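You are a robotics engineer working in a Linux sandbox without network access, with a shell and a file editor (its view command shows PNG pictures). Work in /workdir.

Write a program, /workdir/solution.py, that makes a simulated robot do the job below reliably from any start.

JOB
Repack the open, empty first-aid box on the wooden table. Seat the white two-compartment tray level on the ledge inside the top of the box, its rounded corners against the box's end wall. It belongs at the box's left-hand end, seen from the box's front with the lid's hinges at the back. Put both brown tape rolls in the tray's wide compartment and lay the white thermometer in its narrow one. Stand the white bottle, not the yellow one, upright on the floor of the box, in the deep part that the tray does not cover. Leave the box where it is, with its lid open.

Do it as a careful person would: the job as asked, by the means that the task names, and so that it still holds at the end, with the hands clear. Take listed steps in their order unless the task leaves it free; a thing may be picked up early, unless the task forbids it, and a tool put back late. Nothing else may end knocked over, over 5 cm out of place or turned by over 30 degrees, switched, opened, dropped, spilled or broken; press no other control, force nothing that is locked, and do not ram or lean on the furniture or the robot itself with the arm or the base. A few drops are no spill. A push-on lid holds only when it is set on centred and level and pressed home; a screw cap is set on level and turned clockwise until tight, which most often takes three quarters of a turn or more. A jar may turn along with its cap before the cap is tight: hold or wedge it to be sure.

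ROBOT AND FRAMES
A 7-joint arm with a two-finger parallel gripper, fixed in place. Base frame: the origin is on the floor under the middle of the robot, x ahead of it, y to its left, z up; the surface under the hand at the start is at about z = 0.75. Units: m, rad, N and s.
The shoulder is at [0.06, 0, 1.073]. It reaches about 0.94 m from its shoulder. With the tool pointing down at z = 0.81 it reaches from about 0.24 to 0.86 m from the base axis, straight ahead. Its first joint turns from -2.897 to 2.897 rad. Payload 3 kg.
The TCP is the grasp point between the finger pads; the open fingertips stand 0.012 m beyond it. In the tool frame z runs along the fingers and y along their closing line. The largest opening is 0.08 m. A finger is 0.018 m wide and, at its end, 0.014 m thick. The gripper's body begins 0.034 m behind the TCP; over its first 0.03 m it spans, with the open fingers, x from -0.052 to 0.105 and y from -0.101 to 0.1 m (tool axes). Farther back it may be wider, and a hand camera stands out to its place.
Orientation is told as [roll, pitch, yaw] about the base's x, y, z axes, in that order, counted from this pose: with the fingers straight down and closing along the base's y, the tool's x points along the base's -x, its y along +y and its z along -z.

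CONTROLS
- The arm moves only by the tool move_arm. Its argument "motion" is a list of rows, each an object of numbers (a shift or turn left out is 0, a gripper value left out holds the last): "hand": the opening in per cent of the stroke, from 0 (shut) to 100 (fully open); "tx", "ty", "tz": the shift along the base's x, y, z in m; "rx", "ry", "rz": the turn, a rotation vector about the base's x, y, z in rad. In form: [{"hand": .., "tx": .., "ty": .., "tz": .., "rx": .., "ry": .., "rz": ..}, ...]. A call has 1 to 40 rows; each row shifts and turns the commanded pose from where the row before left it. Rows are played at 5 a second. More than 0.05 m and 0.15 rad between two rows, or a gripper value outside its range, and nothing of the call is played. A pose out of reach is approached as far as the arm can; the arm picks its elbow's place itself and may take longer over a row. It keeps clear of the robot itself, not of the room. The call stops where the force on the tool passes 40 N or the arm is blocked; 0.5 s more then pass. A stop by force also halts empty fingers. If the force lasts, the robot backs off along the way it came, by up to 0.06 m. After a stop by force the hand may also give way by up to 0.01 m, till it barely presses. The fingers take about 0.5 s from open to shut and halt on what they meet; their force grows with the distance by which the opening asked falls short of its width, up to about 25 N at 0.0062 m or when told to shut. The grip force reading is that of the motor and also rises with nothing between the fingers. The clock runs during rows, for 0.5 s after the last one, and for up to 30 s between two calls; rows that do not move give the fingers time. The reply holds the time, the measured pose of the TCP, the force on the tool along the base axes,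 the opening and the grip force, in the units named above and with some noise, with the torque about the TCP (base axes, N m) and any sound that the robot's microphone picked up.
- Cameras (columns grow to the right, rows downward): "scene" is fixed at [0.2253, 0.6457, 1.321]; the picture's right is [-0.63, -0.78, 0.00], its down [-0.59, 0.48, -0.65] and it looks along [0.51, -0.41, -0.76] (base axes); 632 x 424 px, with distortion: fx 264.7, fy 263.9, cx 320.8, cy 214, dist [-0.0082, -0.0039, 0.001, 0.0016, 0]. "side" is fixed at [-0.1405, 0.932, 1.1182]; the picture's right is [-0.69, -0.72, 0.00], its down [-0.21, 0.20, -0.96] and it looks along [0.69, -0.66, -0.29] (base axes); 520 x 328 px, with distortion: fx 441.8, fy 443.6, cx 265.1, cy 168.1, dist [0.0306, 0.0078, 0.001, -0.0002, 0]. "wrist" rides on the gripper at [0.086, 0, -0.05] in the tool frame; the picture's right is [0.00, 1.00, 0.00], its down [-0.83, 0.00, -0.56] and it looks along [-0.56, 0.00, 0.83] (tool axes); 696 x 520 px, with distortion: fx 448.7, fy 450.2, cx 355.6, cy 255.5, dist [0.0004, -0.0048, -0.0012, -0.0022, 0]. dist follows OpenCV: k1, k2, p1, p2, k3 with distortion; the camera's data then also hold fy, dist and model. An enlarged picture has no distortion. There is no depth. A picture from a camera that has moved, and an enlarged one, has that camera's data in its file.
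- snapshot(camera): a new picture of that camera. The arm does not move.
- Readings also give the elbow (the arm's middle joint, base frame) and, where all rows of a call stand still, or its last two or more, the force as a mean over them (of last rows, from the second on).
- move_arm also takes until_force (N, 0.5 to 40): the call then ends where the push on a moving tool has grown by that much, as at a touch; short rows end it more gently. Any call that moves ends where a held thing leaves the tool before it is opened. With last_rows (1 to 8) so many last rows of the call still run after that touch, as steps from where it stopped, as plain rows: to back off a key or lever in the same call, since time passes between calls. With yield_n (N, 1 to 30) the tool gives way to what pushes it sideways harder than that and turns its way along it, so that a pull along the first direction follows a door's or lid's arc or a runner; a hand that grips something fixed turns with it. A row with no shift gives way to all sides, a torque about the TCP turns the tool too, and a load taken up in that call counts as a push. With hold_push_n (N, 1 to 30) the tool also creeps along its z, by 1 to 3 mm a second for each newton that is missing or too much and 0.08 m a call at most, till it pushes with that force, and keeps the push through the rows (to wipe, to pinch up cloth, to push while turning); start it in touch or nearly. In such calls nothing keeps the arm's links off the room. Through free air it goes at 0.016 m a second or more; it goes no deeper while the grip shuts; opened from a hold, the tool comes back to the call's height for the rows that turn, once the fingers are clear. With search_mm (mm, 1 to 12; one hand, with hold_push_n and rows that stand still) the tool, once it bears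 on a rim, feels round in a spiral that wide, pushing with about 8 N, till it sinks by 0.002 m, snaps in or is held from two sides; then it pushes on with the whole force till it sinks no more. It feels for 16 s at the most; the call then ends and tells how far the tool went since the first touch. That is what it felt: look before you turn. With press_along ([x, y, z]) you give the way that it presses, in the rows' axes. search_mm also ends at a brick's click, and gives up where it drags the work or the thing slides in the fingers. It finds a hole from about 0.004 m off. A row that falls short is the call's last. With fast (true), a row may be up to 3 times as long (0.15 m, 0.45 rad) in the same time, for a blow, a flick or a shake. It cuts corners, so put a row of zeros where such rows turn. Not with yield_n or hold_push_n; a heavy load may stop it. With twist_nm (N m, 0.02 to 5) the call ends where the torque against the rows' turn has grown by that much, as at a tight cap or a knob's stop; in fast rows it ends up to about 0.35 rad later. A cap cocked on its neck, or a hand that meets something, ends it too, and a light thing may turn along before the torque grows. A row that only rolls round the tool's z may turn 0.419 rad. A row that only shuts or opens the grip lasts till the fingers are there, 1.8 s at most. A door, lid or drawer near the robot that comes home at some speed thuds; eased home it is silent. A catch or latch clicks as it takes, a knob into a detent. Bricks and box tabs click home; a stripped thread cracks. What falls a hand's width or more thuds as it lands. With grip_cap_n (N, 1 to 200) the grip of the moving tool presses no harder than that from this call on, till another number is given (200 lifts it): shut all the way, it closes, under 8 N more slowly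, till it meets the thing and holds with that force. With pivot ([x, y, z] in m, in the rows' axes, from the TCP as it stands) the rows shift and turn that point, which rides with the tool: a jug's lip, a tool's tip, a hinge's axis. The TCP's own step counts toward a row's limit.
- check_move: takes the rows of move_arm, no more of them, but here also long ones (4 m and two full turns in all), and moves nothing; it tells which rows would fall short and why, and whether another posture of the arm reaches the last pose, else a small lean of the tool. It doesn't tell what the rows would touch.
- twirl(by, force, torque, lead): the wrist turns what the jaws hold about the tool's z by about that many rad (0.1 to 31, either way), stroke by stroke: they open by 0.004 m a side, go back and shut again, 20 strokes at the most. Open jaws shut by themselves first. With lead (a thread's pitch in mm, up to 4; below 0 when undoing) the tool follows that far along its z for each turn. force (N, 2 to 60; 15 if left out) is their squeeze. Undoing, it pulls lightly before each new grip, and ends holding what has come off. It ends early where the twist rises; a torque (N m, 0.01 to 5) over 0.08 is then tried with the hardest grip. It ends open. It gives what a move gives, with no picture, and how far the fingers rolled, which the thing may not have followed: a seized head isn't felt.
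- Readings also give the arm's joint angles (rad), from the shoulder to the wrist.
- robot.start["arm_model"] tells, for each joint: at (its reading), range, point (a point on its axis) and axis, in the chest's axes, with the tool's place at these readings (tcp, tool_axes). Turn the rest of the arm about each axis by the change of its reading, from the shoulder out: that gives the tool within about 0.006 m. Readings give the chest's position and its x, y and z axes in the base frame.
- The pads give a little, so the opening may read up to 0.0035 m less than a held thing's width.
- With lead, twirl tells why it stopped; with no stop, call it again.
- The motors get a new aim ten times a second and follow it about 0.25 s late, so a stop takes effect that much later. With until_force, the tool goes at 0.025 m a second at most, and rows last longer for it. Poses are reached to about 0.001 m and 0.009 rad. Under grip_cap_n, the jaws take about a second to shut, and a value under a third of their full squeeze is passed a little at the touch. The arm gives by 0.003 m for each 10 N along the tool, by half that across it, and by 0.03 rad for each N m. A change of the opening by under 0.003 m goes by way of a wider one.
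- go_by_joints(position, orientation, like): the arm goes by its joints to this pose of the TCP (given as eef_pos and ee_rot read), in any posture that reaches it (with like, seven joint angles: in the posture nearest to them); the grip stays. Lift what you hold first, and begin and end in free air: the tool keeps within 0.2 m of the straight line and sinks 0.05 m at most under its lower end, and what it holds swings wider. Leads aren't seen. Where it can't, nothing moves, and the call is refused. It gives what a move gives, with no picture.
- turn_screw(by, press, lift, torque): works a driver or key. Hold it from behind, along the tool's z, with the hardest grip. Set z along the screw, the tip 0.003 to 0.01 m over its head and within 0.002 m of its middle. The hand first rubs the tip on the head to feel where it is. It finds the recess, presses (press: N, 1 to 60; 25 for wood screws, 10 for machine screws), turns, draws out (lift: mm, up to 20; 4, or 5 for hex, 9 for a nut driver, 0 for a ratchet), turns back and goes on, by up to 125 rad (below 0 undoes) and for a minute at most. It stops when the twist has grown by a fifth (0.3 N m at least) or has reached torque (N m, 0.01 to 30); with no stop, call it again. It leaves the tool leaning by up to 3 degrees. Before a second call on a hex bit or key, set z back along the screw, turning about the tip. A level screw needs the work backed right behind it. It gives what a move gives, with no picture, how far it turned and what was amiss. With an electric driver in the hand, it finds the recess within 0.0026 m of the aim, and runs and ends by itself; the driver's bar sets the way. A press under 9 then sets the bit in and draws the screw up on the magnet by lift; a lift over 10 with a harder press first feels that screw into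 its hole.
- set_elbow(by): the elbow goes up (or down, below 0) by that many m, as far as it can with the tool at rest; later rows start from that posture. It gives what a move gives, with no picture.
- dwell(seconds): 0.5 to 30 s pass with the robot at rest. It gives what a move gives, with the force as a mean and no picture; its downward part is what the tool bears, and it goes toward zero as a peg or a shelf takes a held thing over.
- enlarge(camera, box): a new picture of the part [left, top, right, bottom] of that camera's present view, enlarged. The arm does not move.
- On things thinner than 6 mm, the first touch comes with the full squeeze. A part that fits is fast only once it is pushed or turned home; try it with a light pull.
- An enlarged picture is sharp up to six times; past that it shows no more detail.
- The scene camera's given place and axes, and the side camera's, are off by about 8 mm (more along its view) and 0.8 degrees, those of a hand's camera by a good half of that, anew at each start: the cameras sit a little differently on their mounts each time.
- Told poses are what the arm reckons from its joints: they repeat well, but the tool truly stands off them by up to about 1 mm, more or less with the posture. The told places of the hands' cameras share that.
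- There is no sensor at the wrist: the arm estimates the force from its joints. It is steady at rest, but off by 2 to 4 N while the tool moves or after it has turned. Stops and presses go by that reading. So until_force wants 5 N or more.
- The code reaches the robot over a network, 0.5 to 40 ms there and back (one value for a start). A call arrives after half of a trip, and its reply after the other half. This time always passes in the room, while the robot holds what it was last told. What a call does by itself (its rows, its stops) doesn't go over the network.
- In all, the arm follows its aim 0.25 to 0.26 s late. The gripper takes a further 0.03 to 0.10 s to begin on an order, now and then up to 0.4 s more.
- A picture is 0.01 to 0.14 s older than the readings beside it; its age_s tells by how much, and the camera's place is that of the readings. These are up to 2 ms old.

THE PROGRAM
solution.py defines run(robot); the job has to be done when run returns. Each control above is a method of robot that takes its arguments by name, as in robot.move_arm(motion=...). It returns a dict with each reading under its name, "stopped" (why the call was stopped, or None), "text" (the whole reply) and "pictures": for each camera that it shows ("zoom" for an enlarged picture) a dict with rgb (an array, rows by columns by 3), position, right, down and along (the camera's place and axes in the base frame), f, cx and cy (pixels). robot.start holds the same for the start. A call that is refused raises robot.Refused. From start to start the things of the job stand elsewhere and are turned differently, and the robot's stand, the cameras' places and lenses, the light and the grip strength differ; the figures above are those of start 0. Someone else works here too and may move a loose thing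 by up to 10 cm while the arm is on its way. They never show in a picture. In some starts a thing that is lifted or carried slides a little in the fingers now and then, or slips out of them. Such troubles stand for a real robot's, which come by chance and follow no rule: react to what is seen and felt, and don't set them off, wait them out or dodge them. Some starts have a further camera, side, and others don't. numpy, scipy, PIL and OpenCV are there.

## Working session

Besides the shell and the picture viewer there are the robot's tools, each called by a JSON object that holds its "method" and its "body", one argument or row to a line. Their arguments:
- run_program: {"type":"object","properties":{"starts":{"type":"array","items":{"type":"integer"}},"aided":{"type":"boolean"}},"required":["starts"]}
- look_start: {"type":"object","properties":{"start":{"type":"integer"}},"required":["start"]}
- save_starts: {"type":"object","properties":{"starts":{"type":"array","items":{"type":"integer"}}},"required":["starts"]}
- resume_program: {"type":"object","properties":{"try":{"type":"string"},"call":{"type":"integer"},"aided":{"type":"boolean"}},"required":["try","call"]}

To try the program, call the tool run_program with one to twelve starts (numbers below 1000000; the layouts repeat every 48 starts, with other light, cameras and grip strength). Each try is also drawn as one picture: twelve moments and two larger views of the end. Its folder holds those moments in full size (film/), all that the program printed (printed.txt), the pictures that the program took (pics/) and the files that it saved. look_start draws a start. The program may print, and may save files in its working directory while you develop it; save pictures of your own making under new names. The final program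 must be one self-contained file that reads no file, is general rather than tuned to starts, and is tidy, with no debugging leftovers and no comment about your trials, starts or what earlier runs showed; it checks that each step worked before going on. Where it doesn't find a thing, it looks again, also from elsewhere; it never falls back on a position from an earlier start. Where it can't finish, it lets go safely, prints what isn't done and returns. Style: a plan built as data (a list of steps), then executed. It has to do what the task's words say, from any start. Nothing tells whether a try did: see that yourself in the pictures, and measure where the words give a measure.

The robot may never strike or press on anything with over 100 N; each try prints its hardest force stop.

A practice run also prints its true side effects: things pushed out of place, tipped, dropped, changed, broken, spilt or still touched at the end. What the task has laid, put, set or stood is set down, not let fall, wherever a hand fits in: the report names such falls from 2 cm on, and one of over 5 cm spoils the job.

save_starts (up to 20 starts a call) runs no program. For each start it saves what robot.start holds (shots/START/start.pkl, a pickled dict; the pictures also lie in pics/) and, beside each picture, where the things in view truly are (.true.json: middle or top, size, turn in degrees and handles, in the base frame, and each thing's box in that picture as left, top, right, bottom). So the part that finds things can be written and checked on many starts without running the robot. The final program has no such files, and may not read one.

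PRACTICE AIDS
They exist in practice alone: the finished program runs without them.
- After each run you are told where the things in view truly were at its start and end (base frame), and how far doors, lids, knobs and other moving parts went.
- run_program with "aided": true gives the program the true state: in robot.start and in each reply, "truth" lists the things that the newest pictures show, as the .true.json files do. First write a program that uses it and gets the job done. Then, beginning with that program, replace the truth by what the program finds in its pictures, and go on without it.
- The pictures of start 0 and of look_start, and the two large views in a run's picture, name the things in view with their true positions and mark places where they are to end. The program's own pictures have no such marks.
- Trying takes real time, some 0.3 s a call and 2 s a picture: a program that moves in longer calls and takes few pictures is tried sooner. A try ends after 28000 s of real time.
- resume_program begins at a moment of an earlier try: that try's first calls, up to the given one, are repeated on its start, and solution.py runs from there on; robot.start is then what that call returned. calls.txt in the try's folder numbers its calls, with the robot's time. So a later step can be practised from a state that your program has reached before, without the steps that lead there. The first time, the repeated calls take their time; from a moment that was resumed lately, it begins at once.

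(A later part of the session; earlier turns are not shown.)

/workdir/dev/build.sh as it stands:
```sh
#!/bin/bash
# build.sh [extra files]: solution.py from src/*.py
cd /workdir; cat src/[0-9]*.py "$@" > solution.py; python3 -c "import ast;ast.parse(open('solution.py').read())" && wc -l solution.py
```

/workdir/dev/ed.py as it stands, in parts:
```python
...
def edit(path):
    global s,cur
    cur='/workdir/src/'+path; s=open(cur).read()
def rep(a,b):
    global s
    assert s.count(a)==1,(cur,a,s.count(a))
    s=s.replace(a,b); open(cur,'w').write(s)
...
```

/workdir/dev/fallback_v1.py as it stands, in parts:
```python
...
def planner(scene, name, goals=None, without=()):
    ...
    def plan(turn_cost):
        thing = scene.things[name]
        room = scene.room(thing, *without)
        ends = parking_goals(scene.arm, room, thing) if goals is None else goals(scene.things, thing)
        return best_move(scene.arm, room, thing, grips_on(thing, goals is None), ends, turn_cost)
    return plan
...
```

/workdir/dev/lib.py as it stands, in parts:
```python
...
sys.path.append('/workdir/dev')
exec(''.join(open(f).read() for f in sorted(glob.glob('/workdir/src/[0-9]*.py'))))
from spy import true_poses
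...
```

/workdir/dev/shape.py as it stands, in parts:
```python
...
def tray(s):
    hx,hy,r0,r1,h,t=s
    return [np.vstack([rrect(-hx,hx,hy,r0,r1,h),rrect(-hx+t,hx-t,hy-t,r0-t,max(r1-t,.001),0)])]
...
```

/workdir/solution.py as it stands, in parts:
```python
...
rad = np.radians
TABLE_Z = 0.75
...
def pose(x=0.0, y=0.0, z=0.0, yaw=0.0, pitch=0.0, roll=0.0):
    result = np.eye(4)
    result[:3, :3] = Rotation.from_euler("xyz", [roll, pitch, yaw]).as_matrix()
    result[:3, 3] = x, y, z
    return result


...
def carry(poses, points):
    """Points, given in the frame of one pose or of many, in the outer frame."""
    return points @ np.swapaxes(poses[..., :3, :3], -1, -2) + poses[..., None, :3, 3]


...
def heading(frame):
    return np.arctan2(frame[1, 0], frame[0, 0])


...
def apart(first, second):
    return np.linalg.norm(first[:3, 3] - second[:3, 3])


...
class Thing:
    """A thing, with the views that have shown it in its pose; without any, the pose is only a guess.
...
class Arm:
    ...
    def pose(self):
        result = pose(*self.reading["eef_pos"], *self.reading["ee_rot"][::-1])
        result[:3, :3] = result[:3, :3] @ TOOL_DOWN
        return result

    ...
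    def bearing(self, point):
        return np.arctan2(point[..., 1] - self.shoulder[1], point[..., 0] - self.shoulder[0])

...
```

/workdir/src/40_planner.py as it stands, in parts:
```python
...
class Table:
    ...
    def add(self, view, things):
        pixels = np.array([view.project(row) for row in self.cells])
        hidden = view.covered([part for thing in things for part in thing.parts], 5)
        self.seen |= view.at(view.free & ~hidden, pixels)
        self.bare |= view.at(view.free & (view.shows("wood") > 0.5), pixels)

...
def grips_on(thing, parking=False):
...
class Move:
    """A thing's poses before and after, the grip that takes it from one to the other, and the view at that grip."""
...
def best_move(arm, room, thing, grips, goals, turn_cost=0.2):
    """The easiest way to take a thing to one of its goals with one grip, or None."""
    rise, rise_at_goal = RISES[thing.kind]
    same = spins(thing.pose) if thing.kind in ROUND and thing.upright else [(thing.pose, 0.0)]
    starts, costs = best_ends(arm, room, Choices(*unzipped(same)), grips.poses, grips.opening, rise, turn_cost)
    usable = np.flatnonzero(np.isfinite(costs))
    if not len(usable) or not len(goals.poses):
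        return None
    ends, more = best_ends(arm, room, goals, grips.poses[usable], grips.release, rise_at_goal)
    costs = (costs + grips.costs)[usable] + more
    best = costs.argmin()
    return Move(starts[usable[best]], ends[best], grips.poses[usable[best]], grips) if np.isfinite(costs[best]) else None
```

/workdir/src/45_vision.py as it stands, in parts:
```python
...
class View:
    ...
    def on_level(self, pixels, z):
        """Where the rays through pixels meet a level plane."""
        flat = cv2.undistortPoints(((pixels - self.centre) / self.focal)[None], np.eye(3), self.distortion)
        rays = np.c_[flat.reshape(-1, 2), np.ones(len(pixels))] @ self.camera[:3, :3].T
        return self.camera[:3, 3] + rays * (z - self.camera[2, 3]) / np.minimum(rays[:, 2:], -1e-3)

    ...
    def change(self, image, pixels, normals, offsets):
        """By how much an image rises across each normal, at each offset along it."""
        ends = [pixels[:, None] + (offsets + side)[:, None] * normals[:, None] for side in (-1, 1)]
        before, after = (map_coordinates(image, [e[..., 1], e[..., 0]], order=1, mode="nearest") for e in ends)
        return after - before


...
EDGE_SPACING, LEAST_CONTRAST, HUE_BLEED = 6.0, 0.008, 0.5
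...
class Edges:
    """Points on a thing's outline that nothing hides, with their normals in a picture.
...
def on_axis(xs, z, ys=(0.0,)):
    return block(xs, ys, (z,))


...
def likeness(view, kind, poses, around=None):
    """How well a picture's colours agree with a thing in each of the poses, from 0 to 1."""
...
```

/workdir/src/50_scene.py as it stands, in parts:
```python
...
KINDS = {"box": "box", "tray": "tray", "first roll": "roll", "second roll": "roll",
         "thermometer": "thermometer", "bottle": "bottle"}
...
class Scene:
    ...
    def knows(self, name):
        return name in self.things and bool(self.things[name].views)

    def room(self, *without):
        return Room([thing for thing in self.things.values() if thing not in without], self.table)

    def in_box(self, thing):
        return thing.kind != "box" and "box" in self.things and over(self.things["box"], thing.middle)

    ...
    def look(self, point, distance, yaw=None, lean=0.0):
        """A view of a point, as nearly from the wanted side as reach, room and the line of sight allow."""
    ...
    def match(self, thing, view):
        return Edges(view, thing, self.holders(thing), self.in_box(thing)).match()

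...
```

```bash
cd /workdir; cat src/50_scene.py src/60_handling.py
```

```text
# ---------------------------------------------------------------------------------------------
# The scene: what is known of the things, and the looking that it takes
# ---------------------------------------------------------------------------------------------

ABOVE_LID = TABLE_Z + 0.31
SURVEY_STEP, SURVEY_LIMIT = rad(35), 2.75
SURVEYS = [(0.31, 1.13, rad(-4)), (0.40, 1.12, rad(10)), (0.33, 1.09, rad(-16))]
LIKELY, FAIR, CREDIBLE, SURE = 0.25, 0.45, 0.55, 0.68
KINDS = {"box": "box", "tray": "tray", "first roll": "roll", "second roll": "roll",
         "thermometer": "thermometer", "bottle": "bottle"}


def over(holder, point, margin=0.0):
    """Whether a point lies over the box or the tray."""
    half = BOX_OUTER[:2] if holder.kind == "box" else TRAY_HALF
    return bool(np.all(abs(carry(inverse(holder.pose), point[None])[0, :2]) < np.add(half, margin)))


class Scene:
    def __init__(self, robot):
        self.arm = Arm(robot)
        self.lens = Lens(robot.start["pictures"]["wrist"], self.arm.pose, self.arm.width)
        self.things, self.table = {}, Table()
        self.overview, self.surveys = [], 0
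        self.calibrated = self.box_checked = False

    def knows(self, name):
        return name in self.things and bool(self.things[name].views)

    def room(self, *without):
        return Room([thing for thing in self.things.values() if thing not in without], self.table)

    def in_box(self, thing):
        return thing.kind != "box" and "box" in self.things and over(self.things["box"], thing.middle)

    def holders(self, thing):
        return [self.things[name] for name in ("box", "tray") if self.in_box(thing) and self.knows(name)]

    def snap(self):
        self.arm.rest()
        picture = self.arm.robot.snapshot(camera="wrist")["pictures"]["wrist"]
        return View(picture, self.lens, self.arm.width)

    def travel(self, end):
        self.arm.go(*route(self.arm, self.room(), end, hand_points(STROKE)[0]), opening=STROKE)
        self.arm.raise_elbow()

    def look(self, point, distance, yaw=None, lean=0.0):
        """A view of a point, as nearly from the wanted side as reach, room and the line of sight allow."""
        arm, options = self.arm, []
        yaw = arm.bearing(point) if yaw is None else yaw
        for turn, more_lean, farther in product(range(-165, 181, 15), (0, -10, 10, 20, 30), np.arange(0, 0.17, 0.04)):
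            tool = hand_pose((0, 0, 0), yaw + rad(turn), lean + rad(more_lean))
            tool[:3, 3] = point - carry(tool @ self.lens.seat, (distance + farther) * np.array([[0, -0.1, 1]]))[0]
            options.append((tool, abs(turn) / 30 + abs(more_lean) / 15 + farther / 0.05))
        poses, costs = unzipped(options)
        usable = (arm.slack(poses) > 0.03) & (self.knows("box") | (poses[:, 2, 3] > ABOVE_LID))
        usable[usable] = self.room().spare(poses[usable], hand_points(STROKE)[0]) > 0.03
        if not usable.any():
            raise Setback("no place to look from")
        poses, costs = poses[usable], costs[usable]
        sight = point + np.linspace(0.25, 0.9, 14)[:, None, None] * ((poses @ self.lens.seat)[:, :3, 3] - point)
        blocked = self.room().distance(sight.reshape(-1, 3)).reshape(14, -1).min(0) < 0.012
        self.travel(poses[np.argmin(costs + 3 * blocked)])
        return self.snap()

    def survey(self):
        """Sweep over the table to both its ends, each time from other places."""
        arm = self.arm
        radius, z, lean = SURVEYS[self.surveys % len(SURVEYS)]
        self.surveys += 1
        self.overview = []
        middle = arm.bearing(self.things["box"].middle if "box" in self.things else arm.pose[:3, 3])
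        for side, first in ((1, 0), (-1, 1)):
            for bearing in middle + side * SURVEY_STEP * np.arange(first, 6):
                if abs(bearing) > SURVEY_LIMIT:
                    break
                self.travel(hand_pose(arm.point_at(bearing, radius, z), bearing, lean))
                self.overview.append(self.snap())
                if np.array_split(self.overview[-1].shows("wood"), 4, 1)[::side][-1].mean() < 0.06:
                    break

    def plausible(self, name, thing, level=TABLE_Z):
        """Whether a find is neither another known thing nor in a place where nothing can rest at its level."""
        if thing.kind != "box" and self.in_box(thing) != (level > TABLE_Z):
            return False
        return all(np.linalg.norm(other.middle - thing.middle) > 0.028 for key, other in self.things.items()
                   if key != name and other.views and other.kind not in ("box", "tray"))

    def candidates(self, name):
        """What the overview shows that may be a thing, the likeliest first."""
        found = sorted((entry for view in self.overview for entry in find(view, KINDS[name])), key=lambda e: -e[0])
        kept = []
        for score, thing in found:
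            if score > LIKELY and self.plausible(name, thing) and all(
                    np.linalg.norm(thing.middle - other.middle) > 0.03 for _, other in kept):
                kept.append((score, thing))
        return kept[:3]

    def match(self, thing, view):
        return Edges(view, thing, self.holders(thing), self.in_box(thing)).match()

    def refit(self, thing, view, reach):
        """A copy of a thing, moved onto the edges in a view."""
        copy = replace(thing, views=[view])
        fit([(copy, [view])], reach, self.holders(thing), self.in_box(thing))
        return copy

    def levels(self, name, point):
        """The heights at which a thing may have come to rest near a point."""
        if name == "box" or not self.knows("box") or not over(self.things["box"], point, 0.12):
            return [TABLE_Z]
        if name == "tray":
            return [TABLE_Z]
        tray = [BOX_LEDGE + TRAY_FLOOR, BOX_LEDGE + TRAY_RIM] if self.in_box(self.things["tray"]) else []
        return TABLE_Z + np.array([0.0, BOX_FLOOR] + tray)

    def sight(self, name, view, guess, within=0.15):
        """Take a thing's pose from a view, at a guess or else near it; False if it does not show there."""
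        best = self.refit(guess, view, 0.006)
        score = self.match(best, view) * (likeness(view, best.kind, best.pose[None])[0] > 0.1)
        if (score < SURE or guess.fallen and not guess.views) and not guess.askew:
            for level in self.levels(name, guess.middle):
                holders = [self.things[key] for key in ("box", "tray") if level > TABLE_Z and self.knows(key)]
                for likely, thing in find(view, guess.kind, level, guess.middle, within, holders):
                    match = self.match(thing, view) - 0.05
                    if likely > LIKELY and match > score and self.plausible(name, thing, level):
                        best, score = thing, match
        if score < FAIR:
            return False
        if apart(best.pose, guess.pose) < 0.004 and np.linalg.norm(turn_between(best.pose, guess.pose)) < 0.05:
            joint = replace(best, views=guess.views[-5:] + [view])
            fit([(joint, joint.views)], 0.002, self.holders(best), self.in_box(best))
            best = joint if self.match(joint, view) > score - 0.15 else best
        self.note(name, best)
        return True

    def note(self, name, thing):
        known = self.things.setdefault(name, thing)
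        known.pose, known.views, known.askew = thing.pose, thing.views, thing.askew

    def sight_askew(self, name, views, guess):
        """Take a thing's pose from several views, however it lies near a guess; False if it does not show there."""
        holders = [self.things[key] for key in ("box", "tray") if key != name and self.knows(key)]
        best, score = None, CREDIBLE
        for turn, height in product((0, np.pi), (0.02, 0.075)):
            start = pose(*guess.pose[:2, 3], TABLE_Z + height, heading(guess.pose) + turn)
            found = find_askew(views, Thing(guess.kind, start), holders)
            match = min(Edges(view, found, holders).match() for view in views)
            if match > score:
                best, score = found, match
        if best is None:
            return False
        for level in TABLE_Z, TABLE_Z + BOX_LEDGE:
            if tilt(best.pose) < rad(2) and abs(best.pose[2, 3] - level) < 0.002:
                best = Thing(best.kind, pose(*best.pose[:2, 3], level, heading(best.pose)), views)
        self.note(name, best)
        return True

    def look_round(self, name, guess, distance, within):
        """Look for a thing at a guess, if need be from a second side."""
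        views = []
        for turn in (0, 100):
            views.append(self.look(guess.middle, distance, self.arm.bearing(guess.middle) + rad(turn)))
            if name != "tray" and self.sight(name, views[-1], guess, within):
                return True
        return name == "tray" and self.sight_askew(name, views, guess)

    def search(self, name):
        """Find a thing: round its last place, in the overview, and then in a new one."""
        lost = self.things.get(name)
        if lost is not None and self.look_round(name, lost, 0.36, 0.3):
            return
        candidates = [] if lost else self.candidates(name)
        if not candidates:
            self.survey()
        for score, thing in candidates or self.candidates(name):
            if score > SURE and name not in ("box", "tray"):
                self.note(name, thing)
                return
            if self.look_round(name, thing, 0.3, 0.05):
                return
        self.overview = []
        raise Setback(f"the {name} does not show")

    def calibrate(self, tray, looks, reach):
        """Fit the camera's seat and the tray to more views of it, from all sides; True if they all agree."""
        views = [self.look(tray.middle, distance, self.arm.bearing(tray.middle) + rad(turn)) for turn, distance in looks]
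        turned = Thing("tray", tray.pose @ pose(yaw=np.pi))
        fit([(tray, tray.views + views)], reach, lens=self.lens)
        fit([(turned, views)], reach)
        own, other = ([Edges(view, thing).match() for view in views] for thing in (tray, turned))
        tray.views += views
        if sum(other) > sum(own):
            tray.pose = turned.pose
            fit([(tray, tray.views)], reach, lens=self.lens)
        return min(Edges(view, tray).match() for view in views) > 0.8

    def look_into_box(self):
        """Bring the box, and all that is thought to be in it, up to date."""
        box = self.things["box"]
        view = self.look(carry(box.pose, np.array([[0, -0.01, 0.09]]))[0], 0.26, heading(box.pose) + np.pi / 2, rad(-10))
        inside, before = [name for name in KINDS if name in self.things and self.in_box(self.things[name])], box.pose
        if not self.sight("box", view, box):
            box.views = []
        for name in inside:
            thing = self.things[name]
            if apart(box.pose, before) > 0.002:
                thing.pose, thing.views = box.pose @ inverse(before) @ thing.pose, []
            if not self.sight(name, view, thing):
                thing.views = []
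        self.box_checked = True

    def map_table(self, views):
        for view in views:
            self.table.add(view, self.things.values())


# ---------------------------------------------------------------------------------------------
# Taking things up and setting them down
# ---------------------------------------------------------------------------------------------

NEAR, LOOSE, CARRYING_ROOM = 0.045, 0.015, 0.028
OVERTRAVEL, SLIDE_LIMIT, STOPPING_WAY = 0.002, 0.015, 0.05
OFF_WALL, PAST_WALL = 0.004, 0.0015


def holds(arm, grips):
    return max(grips.width - 0.004, 0.0008) < arm.width < grips.width + 0.003


def laden(arm, thing, move):
    """Points on the hand and on the thing in it, in the tool frame."""
    outline = np.vstack([evenly(part, 4 * len(part)) for part in SHAPES[thing.kind]] + SHAPES[thing.kind])
    return np.vstack([hand_points(arm.width)[0], carry(inverse(move.grip), outline)])


def carry_to(scene, thing, move, end):
    """Carry the held thing clear over everything; the thermometer so high that it may come to dangle."""
    body = laden(scene.arm, thing, move)
    if thing.kind == "thermometer":
        tip = carry(inverse(move.grip), np.array([[THERMOMETER_TIP - CARRYING_ROOM / 2, 0, 0]]))[0]
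        swung = [(np.sign(tip[0]) * np.cos(angle), 0, np.sin(angle)) for angle in rad(np.arange(20, 111, 15))]
        body = np.vstack([body, np.linalg.norm(tip) * np.array(swung)])
    scene.arm.go(*route(scene.arm, scene.room(thing), end, body, CARRYING_ROOM))
    scene.arm.raise_elbow()


def check_unmoved(scene, thing, least):
    """Stop if the thing no longer shows where the fingers are going; returns the view."""
    view = scene.snap()
    seen = scene.refit(thing, view, 0.005)
    if len(Edges(view, thing).points) > 50 and (scene.match(seen, view) < least or apart(seen.pose, thing.pose) > 0.007):
        raise Setback(f"the {thing.kind} has moved")
    return view


def check_unswung(scene, thermometer, move):
    """Stop if the thermometer's blue parts show that it has turned or slid between the pads."""
    near = move.view.covered(thermometer.parts, 25)
    before, now = (gaussian_filter1d((view.shows("blue") * near).sum(1), 30) for view in (move.view, scene.snap()))
    if np.minimum(before, now).sum() + 100 < 0.68 * (np.maximum(before, now).sum() + 100):
        raise Setback("the thermometer has shifted in the fingers")


def approach(scene, name, plan):
    """Come over a thing and see it from there; returns the move to make and how well the thing showed."""
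    arm, thing = scene.arm, scene.things[name]
    move = plan(0.2)
    for _ in range(4):
        if move is None:
            break
        scene.travel(backed(move.start @ move.grip, RISES[thing.kind][0]))
        view = scene.snap()
        if not scene.sight(name, view, thing):
            break
        scene.map_table([view])
        move = plan(2.0)
        hover = None if move is None else backed(move.start @ move.grip, RISES[thing.kind][0])
        if move and apart(hover, arm.aim) < 0.015 and np.linalg.norm(turn_between(hover, arm.aim)) < 0.2:
            return move, scene.match(thing, view)
    raise Setback(f"the {name} is not where it was")


def take(scene, thing, move, match):
    arm, grip = scene.arm, move.start @ move.grip
    arm.settle(backed(grip, NEAR))
    check_unmoved(scene, thing, 0.6 * match)
    arm.grip(move.grips.opening)
    if arm.feel_down(grip) > 0.003:
        raise Setback(f"the fingers met something at the {thing.kind}")
    move.view = check_unmoved(scene, thing, 0.5 * match)
    arm.grip(0.0, rows=2)
    if not holds(arm, move.grips):
        raise Setback(f"the fingers missed the {thing.kind}")
    aside = way_out(scene.room(thing), shifted(grip, z=LOOSE), laden(arm, thing, move))
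    move.start, grip = shifted(move.start, *aside), shifted(grip, *aside)
    arm.go(*[shifted(grip, z=LOOSE)] * (2 if aside.any() else 0), shifted(grip, z=RISES[thing.kind][0]), row_shift=0.02)


def set_down(scene, thing, move, goal):
    """Carry the held thing to a pose and lower it till it rests; the tray then slides to the box's end wall."""
    arm, end = scene.arm, goal @ move.grip
    seating = thing.kind == "tray" and scene.in_box(Thing("tray", goal))
    aside = goal[:2, 0] * seating
    carry_to(scene, thing, move, shifted(end, *OFF_WALL * aside, RISES[thing.kind][1]))
    if thing.kind == "thermometer":
        check_unswung(scene, thing, move)
    arm.settle(shifted(end, *OFF_WALL * aside, NEAR))
    if not holds(arm, move.grips):
        raise Setback(f"the {thing.kind} slipped out")
    left = arm.feel_down(shifted(end, *OFF_WALL * aside, -OVERTRAVEL))
    if left > SLIDE_LIMIT:
        arm.follow([shifted(arm.pose, z=NEAR)])
        raise Setback(f"the {thing.kind} met something on its way down")
    if seating:
        arm.go(shifted(end, *OFF_WALL * aside, left), shifted(end, *-PAST_WALL * aside, left), row_shift=0.003)
        arm.feel_down(shifted(end, *-PAST_WALL * aside, -OVERTRAVEL))
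    thing.pose, thing.askew, thing.fallen = goal, False, False
    if thing.kind == "thermometer" and scene.in_box(thing):
        thing.pose = pose(*goal[:2, 3], TABLE_Z + BOX_LEDGE + TRAY_FLOOR, heading(goal))


def lay_back(scene, thermometer, move):
    """Return the thermometer in an arc about its tip, which lays it flat however far it hangs from the pads."""
    arm, grip, room = scene.arm, move.start @ move.grip, scene.room(thermometer)
    length, body = THERMOMETER_TIP - move.grip[0, 3], laden(arm, thermometer, move)
    arc = np.array([shifted(grip, *length * (1 - np.cos(angle)) * move.start[:2, 0], length * np.sin(angle))
                    for angle in rad(np.arange(0, 81, 10))])
    free = (arm.slack(shifted(arc, z=0.03)) > 0) & (room.spare(arc, body) > 0)
    arc = arc[:1 + np.cumprod(free[1:]).sum()][::-1]
    carry_to(scene, thermometer, move, shifted(arc[0], z=0.03))
    arm.follow(arc, row_shift=0.01, until_force=2 * TOUCH_N)


def let_go(scene, thing, move):
    """Open the fingers no wider than there is room for, and rise clear."""
    arm = scene.arm
    arm.grip(max(move.grips.release, min(arm.width + 0.006, STROKE)), rows=3)
    arm.follow([shifted(arm.aim, z=np.clip(ABOVE_LID - arm.aim[2, 3], 0, RISES[thing.kind][1]))], row_shift=0.02)


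def transfer(scene, name, plan):
    """Take a thing to a goal. If that fails with the thing in hand, it is put back."""
    arm, thing = scene.arm, scene.things[name]
    move = None
    try:
        move, match = approach(scene, name, plan)
        scene.box_checked = False
        take(scene, thing, move, match)
        set_down(scene, thing, move, move.goal)
    except Setback:
        if move is not None and arm.opening == 0:
            put_back(scene, thing, move)
        raise
    finally:
        thing.views = []
        if move is not None:
            let_go(scene, thing, move)


def put_back(scene, thing, move):
    arm = scene.arm
    try:
        if holds(arm, move.grips):
            if thing.kind == "thermometer":
                lay_back(scene, thing, move)
            else:
                set_down(scene, thing, move, move.start)
            return
    except Setback:
        if holds(arm, move.grips):
            arm.feel_down(shifted(arm.pose, z=(move.start @ move.grip)[2, 3] - arm.pose[2, 3]))
    held = arm.pose @ inverse(move.grip)
    back = move.start[:2, 3] - held[:2, 3]
    thing.pose = pose(*held[:2, 3] + unit(back) * min(np.linalg.norm(back), STOPPING_WAY), TABLE_Z, heading(held))
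    thing.askew, thing.fallen = False, True


def planner(scene, name, goals, without=()):
    """Plans a thing's move to one of its goals, from where it then is."""
    def plan(turn_cost):
        thing = scene.things[name]
        return best_move(scene.arm, scene.room(thing, *without), thing, grips_on(thing), goals(scene.things, thing), turn_cost)
    return plan


def parking_planner(scene, name, goals=None):
    """Plans a thing's move to a bare place on the table: one that leads on to its goals, or else one out of the way."""
    arm, thing = scene.arm, scene.things[name]
    room = scene.room(thing)
    stops = parking_goals(arm, room, thing, 0.11 if goals is None else 0.05)
    if goals is not None:
        stops = leading_on(arm, room, thing, stops, goals(scene.things, thing))
    return lambda turn_cost: best_move(arm, room, thing, grips_on(thing, parking=True), stops, turn_cost)


def make_room(scene, name, goals):
    """Where no grip leads to the goal, park what is in the way, or the thing itself for another grip."""
    thing = scene.things[name]
    loose = [key for key in KINDS if key not in ("box", name) and scene.knows(key) and not scene.in_box(scene.things[key])]
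    near = [key for key in loose if np.linalg.norm(scene.things[key].middle - thing.middle) < 0.2]
    in_way = [key for key in near if planner(scene, name, goals, [scene.things[key]])(0.2)]
    for key in [name] * (name == "thermometer") + in_way + [name] + near:
        plan = parking_planner(scene, key, goals if key == name else None)
        if plan(0.2):
            transfer(scene, key, plan)
            scene.things[key].parked = True
            scene.search(key)
            return
    thing.views = []
    raise Setback(f"no grip on the {name}")
```

```bash
cd /workdir; cat src/70_plan.py
```

```text
# ---------------------------------------------------------------------------------------------
# Steps
# ---------------------------------------------------------------------------------------------

def find_tray(scene):
    """The tray also serves to calibrate the camera, at first from high up."""
    scene.survey()
    for _, tray in scene.candidates("tray"):
        tray.views = [view for view in scene.overview if len(Edges(view, tray).points) > 40]
        if scene.calibrate(tray, [(-90, 0.4), (90, 0.4)], 0.018):
            scene.things["tray"] = tray
            scene.overview += tray.views[-2:]
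            return
        scene.lens.error = np.eye(4)
    raise Setback("the tray does not show")


def calibrate_closely(scene):
    if not scene.knows("tray"):
        scene.search("tray")
    tray = scene.things["tray"]
    if not scene.calibrate(tray, [(175, 0.26), (85, 0.26), (0, 0.22)], 0.008):
        tray.views = []
        raise Setback("the views of the tray disagree")
    scene.calibrated = True
    scene.overview += tray.views[-3:]


def take_stock(scene):
    """Find the small things, note the yellow bottle as an obstacle, and map the rest of the table."""
    for name in KINDS:
        try:
            if not scene.knows(name):
                scene.search(name)
        except Setback as why:
            print(f"Setback: {why}.")
    view = max(scene.overview, key=lambda view: (view.shows("yellow") * view.free).sum(), default=None)
    if view is not None and (view.shows("yellow") * view.free).sum() > 200:
        pixel = np.median(np.argwhere(view.shows("yellow") * view.free > 0.5), 0)[None, ::-1]
        scene.things["yellow bottle"] = Thing("yellow bottle", pose(*view.on_level(pixel, TABLE_Z + 0.04)[0, :2], TABLE_Z))
    scene.map_table(scene.overview)
    scene.overview = []


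def pack(name, goals, scene):
    """One go at getting a thing to its place; each starts from what has been seen last.

    What has fallen into its place is set down there anew, unless the fingers cannot get at it."""
    missing = [key for key in ("box", "tray", name) if not scene.knows(key)]
    if missing:
        scene.search(missing[0])
    elif not scene.box_checked:
        scene.look_into_box()
    elif planner(scene, name, goals)(0.2):
        transfer(scene, name, planner(scene, name, goals))
        scene.look_into_box()
    elif scene.things[name].fallen:
        scene.things[name].fallen = False
    else:
        make_room(scene, name, goals)


def withdraw(scene):
    arm = scene.arm
    bearing = arm.bearing(arm.pose[:3, 3])
    scene.travel(hand_pose(arm.point_at(bearing, 0.42, ABOVE_LID + 0.03), bearing))


# ---------------------------------------------------------------------------------------------
# Checks
# ---------------------------------------------------------------------------------------------

def seen_in(scene, name, holder):
    """A thing as last seen, in the frame of the box or the tray; None if either is unknown or it has just fallen."""
    if scene.knows(name) and scene.knows(holder) and not scene.things[name].fallen:
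        return Thing(KINDS[name], inverse(scene.things[holder].pose) @ scene.things[name].pose)
    return None


def tray_seated(scene):
    tray = seen_in(scene, "tray", "box")
    return tray is not None and (apart(tray.pose, pose(SEAT_X, 0, BOX_LEDGE)) < 0.004 and tilt(tray.pose) < rad(3)
                                 and abs(heading(tray.pose)) < rad(4))


def in_compartment(name, left, right, scene):
    thing = seen_in(scene, name, "tray")
    if thing is None:
        return False
    low, high = thing.points.min(0), thing.points.max(0)
    return bool(left - 0.002 < low[0] and high[0] < right + 0.002 and max(-low[1], high[1]) < TRAY_HALF[1] + 0.001
                and abs(low[2] - TRAY_FLOOR) < 0.005)


def bottle_stands(scene):
    bottle = seen_in(scene, "bottle", "box")
    return bottle is not None and bool(bottle.upright and SEAT_X + TRAY_HALF[0] < bottle.middle[0] < BOX_WELL[0]
                                       and abs(bottle.middle[1]) < BOX_WELL[1] and bottle.pose[2, 3] < 0.01)


def hand_clear(scene):
    return scene.arm.pose[2, 3] > ABOVE_LID and scene.arm.radius(scene.arm.pose[:3, 3]) < 0.45


# ---------------------------------------------------------------------------------------------
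# The plan
# ---------------------------------------------------------------------------------------------

@dataclass
class Step:
    """An action is repeated till its check holds; a vital step that stays undone ends the job."""
    text: str
    action: Callable
    check: Callable
    vital: bool = False
    goes: int = 3


def packing(text, name, goals, check, vital=False):
    return Step(text, partial(pack, name, goals), check, vital, goes=18)


PREPARATION = [
    Step("find the tray", find_tray, lambda scene: "tray" in scene.things, vital=True),
    Step("find the box", lambda scene: scene.search("box"), lambda scene: scene.knows("box"), vital=True),
    Step("calibrate the camera", calibrate_closely, lambda scene: scene.calibrated, vital=True),
    Step("take stock of the table", take_stock, lambda scene: scene.table.bare.any()),
]
PACKING = [
    packing("seat the tray at the box's left end", "tray", seat_goals, tray_seated, vital=True),
    packing("put the first roll in the wide compartment", "first roll", roll_goals,
            partial(in_compartment, "first roll", -TRAY_HALF[0], DIVIDER_X)),
    packing("put the second roll in the wide compartment", "second roll", roll_goals,
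            partial(in_compartment, "second roll", -TRAY_HALF[0], DIVIDER_X)),
    packing("lay the thermometer in the narrow compartment", "thermometer", thermometer_goals,
            partial(in_compartment, "thermometer", DIVIDER_X, TRAY_HALF[0])),
    packing("stand the white bottle in the deep part of the box", "bottle", bottle_goals, bottle_stands),
]
LEAVING = Step("take the hand clear", withdraw, hand_clear)


def execute(scene, step):
    for _ in range(step.goes):
        if step.check(scene):
            break
        try:
            step.action(scene)
        except (Setback, scene.arm.robot.Refused) as why:
            print(f"Setback: {why}.")
    return step.check(scene)


def run(robot):
    scene = Scene(robot)
    for step in PREPARATION + PACKING + PACKING:
        if not execute(scene, step) and step.vital:
            break
    execute(scene, LEAVING)
    undone = [step.text for step in PACKING + [LEAVING] if not step.check(scene)]
    print("Not done: " + "; ".join(undone) + "." if undone else "The box is packed.")
```

```bash
cd /workdir; awk 'length>120 {print FILENAME": "FNR": "length": "$0}' src/*.py; for f in src/*.py; do echo "$f: head $(head -c 2 $f | xxd -p) tail $(tail -c 4 $f | xxd -p)"; done; cat dev/ed.py; cat dev/res.py; cat dev/trace.py; ls runs
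```

```text
src/40_planner.py: 396: 121:     return Move(starts[usable[best]], ends[best], grips.poses[usable[best]], grips) if np.isfinite(costs[best]) else None
src/45_vision.py: 193: 122:         yellow, red = (view.change(image, pixels, self.normals, offsets + HUE_BLEED) for image in (view.yellow, view.red))
src/45_vision.py: 282: 123:     "thermometer": [("blue", np.vstack([on_axis((0.038, 0.029, 0.034, 0.043, 0.048), 0.0055), on_axis((-0.052,), 0.011)])),
src/45_vision.py: 358: 122:             score = likeness(view, kind, thing.pose[None], around)[0] * Edges(view, thing, others, around is None).match()
src/50_scene.py: 190: 121:         views = [self.look(tray.middle, distance, self.arm.bearing(tray.middle) + rad(turn)) for turn, distance in looks]
src/50_scene.py: 204: 121:         view = self.look(carry(box.pose, np.array([[0, -0.01, 0.09]]))[0], 0.26, heading(box.pose) + np.pi / 2, rad(-10))
src/60_handling.py: 37: 121:     if len(Edges(view, thing).points) > 50 and (scene.match(seen, view) < least or apart(seen.pose, thing.pose) > 0.007):
src/60_handling.py: 168: 127:         return best_move(scene.arm, scene.room(thing, *without), thing, grips_on(thing), goals(scene.things, thing), turn_cost)
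src/60_handling.py: 185: 123:     loose = [key for key in KINDS if key not in ("box", name) and scene.knows(key) and not scene.in_box(scene.things[key])]
src/70_plan.py: 42: 123:         scene.things["yellow bottle"] = Thing("yellow bottle", pose(*view.on_level(pixel, TABLE_Z + 0.04)[0, :2], TABLE_Z))
src/10_shapes.py: head  tail 
src/30_arm.py: head  tail 
src/40_planner.py: head  tail 
src/45_vision.py: head  tail 
src/50_scene.py: head  tail 
src/60_handling.py: head  tail 
src/70_plan.py: head  tail 
s=cur=None
def edit(path):
    global s,cur
    cur='/workdir/src/'+path; s=open(cur).read()
def rep(a,b):
    global s
    assert s.count(a)==1,(cur,a,s.count(a))
    s=s.replace(a,b); open(cur,'w').write(s)
def between(a,b,new):
    global s
    i=s.index(a); j=len(s) if b is None else s.index(b,i)
    s=s[:i]+new+s[j:]; open(cur,'w').write(s)
import sys,glob,re
for f in sorted(glob.glob(f'/workdir/runs/{sys.argv[1]}_start*/notes.txt'),key=lambda f:int(re.search(r'start(\d+)',f)[1])):
    L=open(f).read().split('\n'); print('==',f.split('/')[-2],L[-2]); n=0
    for i,l in enumerate(L):
        show=l.startswith(('Setback','Not done','Traceback')) or 'make_room' in l or 'False' in l or 'Error' in l
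        m=re.search(r'sight .*match ([\d.]+) n \d+ err \[(.*?)\]',l)
        if m and (float(m[1])<.6 or max(abs(float(x)) for x in m[2].split())>4): show=True
        m=re.search(r'calibrate tray: True err \[(.*?)\]',l)
        if m and max(abs(float(x)) for x in m[1].split())>2: show=True
        m=re.search(r'left ([\d.-]+)',l)
        if m and float(m[1])>8: show=True
        if 'stopped=' in l and 'as much as was asked' not in l and 'stopped=None' not in l and 'held thing' not in l: show=True
        n+=show
        if show and n<13: print(f'  {i:3d}',re.sub(r' +',' ',l.replace('; the commanded pose is now the measured one','').replace('the arm was held up ',''))[:150])


import sys, time, traceback, functools, pickle
sys.path.append('/workdir/dev')
from spy import Spy, true_poses
_run = run
np.set_printoptions(suppress=True, precision=1, linewidth=200)
SPY = None; DEPTH = [0]


def _err(thing):
    tr = [(T, r) for k, T, r in true_poses(SPY.truth) if k == thing.kind]
    if not tr: return 'no truth'
    T, r = min(tr, key=lambda e: apart(e[0], thing.pose))
    if thing.kind == 'box': d = (inverse(T) @ thing.pose)[:3, 3]
    else: d = T[:3, :3].T @ (thing.middle - r['centre'])
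    return f"err {d * 1000}" + ('' if thing.kind in ROUND else f" yaw {np.degrees(wrapped(heading(thing.pose) - heading(T))):.1f}") + f" tilt {np.degrees(tilt(thing.pose)):.0f}/{r.get('tilt')}"


def _say(t): print(f"{SPY.calls:4d} {SPY.read['t']:5.0f}s p{len(SPY.log):<3d}" + ' ' * DEPTH[0] + t)


def _wrap(owner, name, after=None, tag=False):
    f = getattr(owner, name) if isinstance(owner, type) else globals()[name]

    def g(*a, **k):
        label = name + ' ' + ' '.join(x if isinstance(x, str) else x.kind for x in a if isinstance(x, (str, Thing)))
        if tag: SPY.tag = label; _say(label)
        DEPTH[0] += 1
        try: r = f(*a, **k)
        finally: DEPTH[0] -= 1
        if after: _say(label + ': ' + after(r, *a))
        return r
    setattr(owner, name, g) if isinstance(owner, type) else globals().__setitem__(name, g)


for n in ('approach', 'take', 'set_down', 'let_go', 'put_back', 'make_room'): _wrap(None, n, tag=True)
for n in ('survey', 'search', 'look_into_box'): _wrap(Scene, n, tag=True)
_wrap(Scene, 'sight', lambda r, s, name, view, *a: f"{r} " + (f"match {s.match(s.things[name], view):.2f} n {len(s.things[name].views)} {_err(s.things[name])}" if r else ''))
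_wrap(Scene, 'sight_askew', lambda r, s, name, views, *a: f"{r} " + (f"askew {s.things[name].askew} match {[round(float(s.match(s.things[name], v)), 2) for v in views]} {_err(s.things[name])}" if r else ''))
_wrap(None, 'way_out', lambda r, *a: str(r * 1000))
_wrap(Scene, 'calibrate', lambda r, s, tray, *a: f"{r} {_err(tray)} lens {s.lens.error[:3, 3] * 1000} {[round(float(Edges(v, tray).match()), 2) for v in tray.views]}", tag=True)
_wrap(Scene, 'candidates', lambda r, s, name: str([(round(float(a), 2), (t.middle[:2] * 100).round().astype(int).tolist()) for a, t in r]))
_wrap(Arm, 'feel_down', lambda r, a, *x: f"left {r * 1000:.1f} w {a.width * 1000:.1f}")
_wrap(None, 'best_move', lambda m, *a: 'None' if m is None else f"grip {m.grip[:3, 3] * 1000} z {m.grip[:3, 2]} goal {m.goal[:3, 3] * 100}")
_lib = Scene.look_into_box


def _look_into_box(s):
    _lib(s); t = seen_in(s, 'tray', 'box')
    if t is not None and s.in_box(s.things['tray']): _say(f"  seat off {(t.pose[:3, 3] - [SEAT_X, 0, BOX_LEDGE]) * 1000} yaw {np.degrees(heading(t.pose)):.1f}")


Scene.look_into_box = _look_into_box
_unm = check_unmoved


def check_unmoved(scene, thing, least):
    snap = scene.snap
    def spy():
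        view = snap(); seen = scene.refit(thing, view, .005)
        _say(f"  unmoved? match {scene.match(seen, view):.2f}/{least:.2f} shift {apart(seen.pose, thing.pose) * 1000:.1f} n {len(Edges(view, thing).points)} {_err(thing)}")
        return view
    scene.snap = spy
    try: return _unm(scene, thing, least)
    finally: del scene.snap


def run(robot):
    global SPY
    SPY = robot = Spy(robot)
    out = sys.stdout; sys.stdout = open('notes.txt', 'w', buffering=1)
    try: _run(robot)
    except Exception: traceback.print_exc(file=sys.stdout)
    print('cpu', round(time.process_time()), 'rss', __import__('resource').getrusage(0).ru_maxrss // 1024)
    robot.save(); sys.stdout.close(); sys.stdout = out
    print(open('notes.txt').read().split('\n')[-3][:200])
003_start0
004_start0
005_start0
006_start0
007_start0
008_start1
008_start13
008_start15
008_start3
008_start4
008_start5
008_start6
008_start7
009_start3
009_start4
010_start0
011_start1
011_start13
011_start15
011_start19
011_start2
011_start23
011_start30
011_start8
012_start3
012_start4
013_start3
014_start3
015_start3
016_start10
016_start11
016_start12
016_start14
016_start16
016_start17
016_start19
016_start5
016_start51
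016_start6
016_start7
016_start9
017_start18
017_start20
017_start21
017_start22
017_start24
017_start25
018_start13
018_start22
018_start26
018_start27
018_start28
018_start29
018_start31
018_start32
018_start33
018_start34
018_start35
018_start8
019_start31
020_start13
021_start31
022_start13
022_start2
022_start26
022_start27
022_start28
022_start29
022_start31
022_start32
022_start34
022_start35
023_start22
023_start26
023_start27
023_start28
023_start29
023_start31
023_start32
023_start33
023_start34
023_start35
023_start51
023_start8
024_start48
024_start49
024_start50
024_start52
024_start53
024_start54
024_start55
024_start57
025_start1
025_start13
025_start15
025_start2
025_start22
025_start5
026_start0
026_start2
026_start20
026_start25
026_start35
026_start5
027_start48
027_start49
027_start50
027_start52
027_start53
027_start54
027_start55
027_start57
027_start59
027_start60
027_start61
027_start63
028_start1
028_start12
028_start15
028_start22
028_start35
028_start5bash: xxd: command not found
bash: xxd: command not found
bash: xxd: command not found
bash: xxd: command not found
bash: xxd: command not found
bash: xxd: command not found
bash: xxd: command not found
bash: xxd: command not found
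bash: xxd: command not found
bash: xxd: command not found
bash: xxd: command not found
bash: xxd: command not found
bash: xxd: command not found
bash: xxd: command not found
```

```bash
cd /workdir/dev; python3 - <<'PYEOF'
import ed
ed.edit('40_planner.py')
ed.rep("""    best = costs.argmin()
    return Move(starts[usable[best]], ends[best], grips.poses[usable[best]], grips) if np.isfinite(costs[best]) else None""",
"""    best = costs.argmin()
    if not np.isfinite(costs[best]):
        return None
    return Move(starts[usable[best]], ends[best], grips.poses[usable[best]], grips)""")
ed.edit('45_vision.py')
ed.rep("""        yellow, red = (view.change(image, pixels, self.normals, offsets + HUE_BLEED) for image in (view.yellow, view.red))
""","""        yellow, red = (view.change(image, pixels, self.normals, offsets + HUE_BLEED)
                       for image in (view.yellow, view.red))
""")
ed.rep("""    "thermometer": [("blue", np.vstack([on_axis((0.038, 0.029, 0.034, 0.043, 0.048), 0.0055), on_axis((-0.052,), 0.011)])),
""","""    "thermometer": [("blue", np.vstack([on_axis((0.038, 0.029, 0.034, 0.043, 0.048), 0.0055),
                                        on_axis((-0.052,), 0.011)])),
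""")
ed.rep("""            score = likeness(view, kind, thing.pose[None], around)[0] * Edges(view, thing, others, around is None).match()
""","""            match = Edges(view, thing, others, around is None).match()
            score = match * likeness(view, kind, thing.pose[None], around)[0]
""")
ed.edit('50_scene.py')
ed.rep("""        views = [self.look(tray.middle, distance, self.arm.bearing(tray.middle) + rad(turn)) for turn, distance in looks]
""","""        bearing = self.arm.bearing(tray.middle)
        views = [self.look(tray.middle, distance, bearing + rad(turn)) for turn, distance in looks]
""")
ed.rep("""        view = self.look(carry(box.pose, np.array([[0, -0.01, 0.09]]))[0], 0.26, heading(box.pose) + np.pi / 2, rad(-10))
""","""        opening = carry(box.pose, np.array([[0, -0.01, 0.09]]))[0]
        view = self.look(opening, 0.26, heading(box.pose) + np.pi / 2, rad(-10))
""")
ed.edit('60_handling.py')
ed.rep("""    if len(Edges(view, thing).points) > 50 and (scene.match(seen, view) < least or apart(seen.pose, thing.pose) > 0.007):
""","""    in_view = len(Edges(view, thing).points) > 50
    if in_view and (scene.match(seen, view) < least or apart(seen.pose, thing.pose) > 0.007):
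""")
ed.rep("""        return best_move(scene.arm, scene.room(thing, *without), thing, grips_on(thing), goals(scene.things, thing), turn_cost)
""","""        room = scene.room(thing, *without)
        return best_move(scene.arm, room, thing, grips_on(thing), goals(scene.things, thing), turn_cost)
""")
ed.rep("""    loose = [key for key in KINDS if key not in ("box", name) and scene.knows(key) and not scene.in_box(scene.things[key])]
""","""    others = [key for key in KINDS if key not in ("box", name) and scene.knows(key)]
    loose = [key for key in others if not scene.in_box(scene.things[key])]
""")
ed.edit('70_plan.py')
ed.rep("""        scene.things["yellow bottle"] = Thing("yellow bottle", pose(*view.on_level(pixel, TABLE_Z + 0.04)[0, :2], TABLE_Z))
""","""        spot = view.on_level(pixel, TABLE_Z + 0.04)[0, :2]
        scene.things["yellow bottle"] = Thing("yellow bottle", pose(*spot, TABLE_Z))
""")
import glob
fs=sorted(glob.glob('/workdir/src/[0-9]*.py'))
for k,f in enumerate(fs):
    s=open(f).read().strip('\n')+'\n'
    if k: s='\n\n'+s
    open(f,'w').write(s)
PYEOF
cd /workdir; dev/build.sh; awk 'length>120 {print FNR": "length}' solution.py
python3 - <<'PYEOF'
import ast,re
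s=open('/workdir/solution.py').read()
t=ast.parse(s)
names=set()
for n in ast.walk(t):
    if isinstance(n,(ast.FunctionDef,ast.ClassDef)): names.add(n.name)
    if isinstance(n,ast.Name) and isinstance(n.ctx,ast.Store): names.add(n.id)
    if isinstance(n,ast.alias): names.add(n.asname or n.name)
    if isinstance(n,ast.Attribute) and isinstance(n.ctx,ast.Store): names.add(n.attr)
    if isinstance(n,ast.arg): names.add(n.arg)
for n in sorted(names):
    if len(re.findall(r'\b'+re.escape(n)+r'\b',s))<2: print('once',n)
# unused locals
for f in ast.walk(t):
    if isinstance(f,ast.FunctionDef):
        st={n.id for n in ast.walk(f) if isinstance(n,ast.Name) and isinstance(n.ctx,ast.Store)}|{a.arg for a in f.args.args}
        ld={n.id for n in ast.walk(f) if isinstance(n,ast.Name) and isinstance(n.ctx,ast.Load)}
        for n in st-ld-{'_','self'}: print('unused',f.name,n)
print(re.findall(r'\n\n\n\n',s))
PYEOF
cat dev/chaos.txt
```

```text
1766 solution.py
unused brown light
unused brown yellow
unused wood light
[]
dict(steps=[0,4], events={'bottle': ('topple', 190, 290)})
```

```bash
cd /workdir; dev/build.sh dev/trace.py
```

```text
1843 solution.py
```

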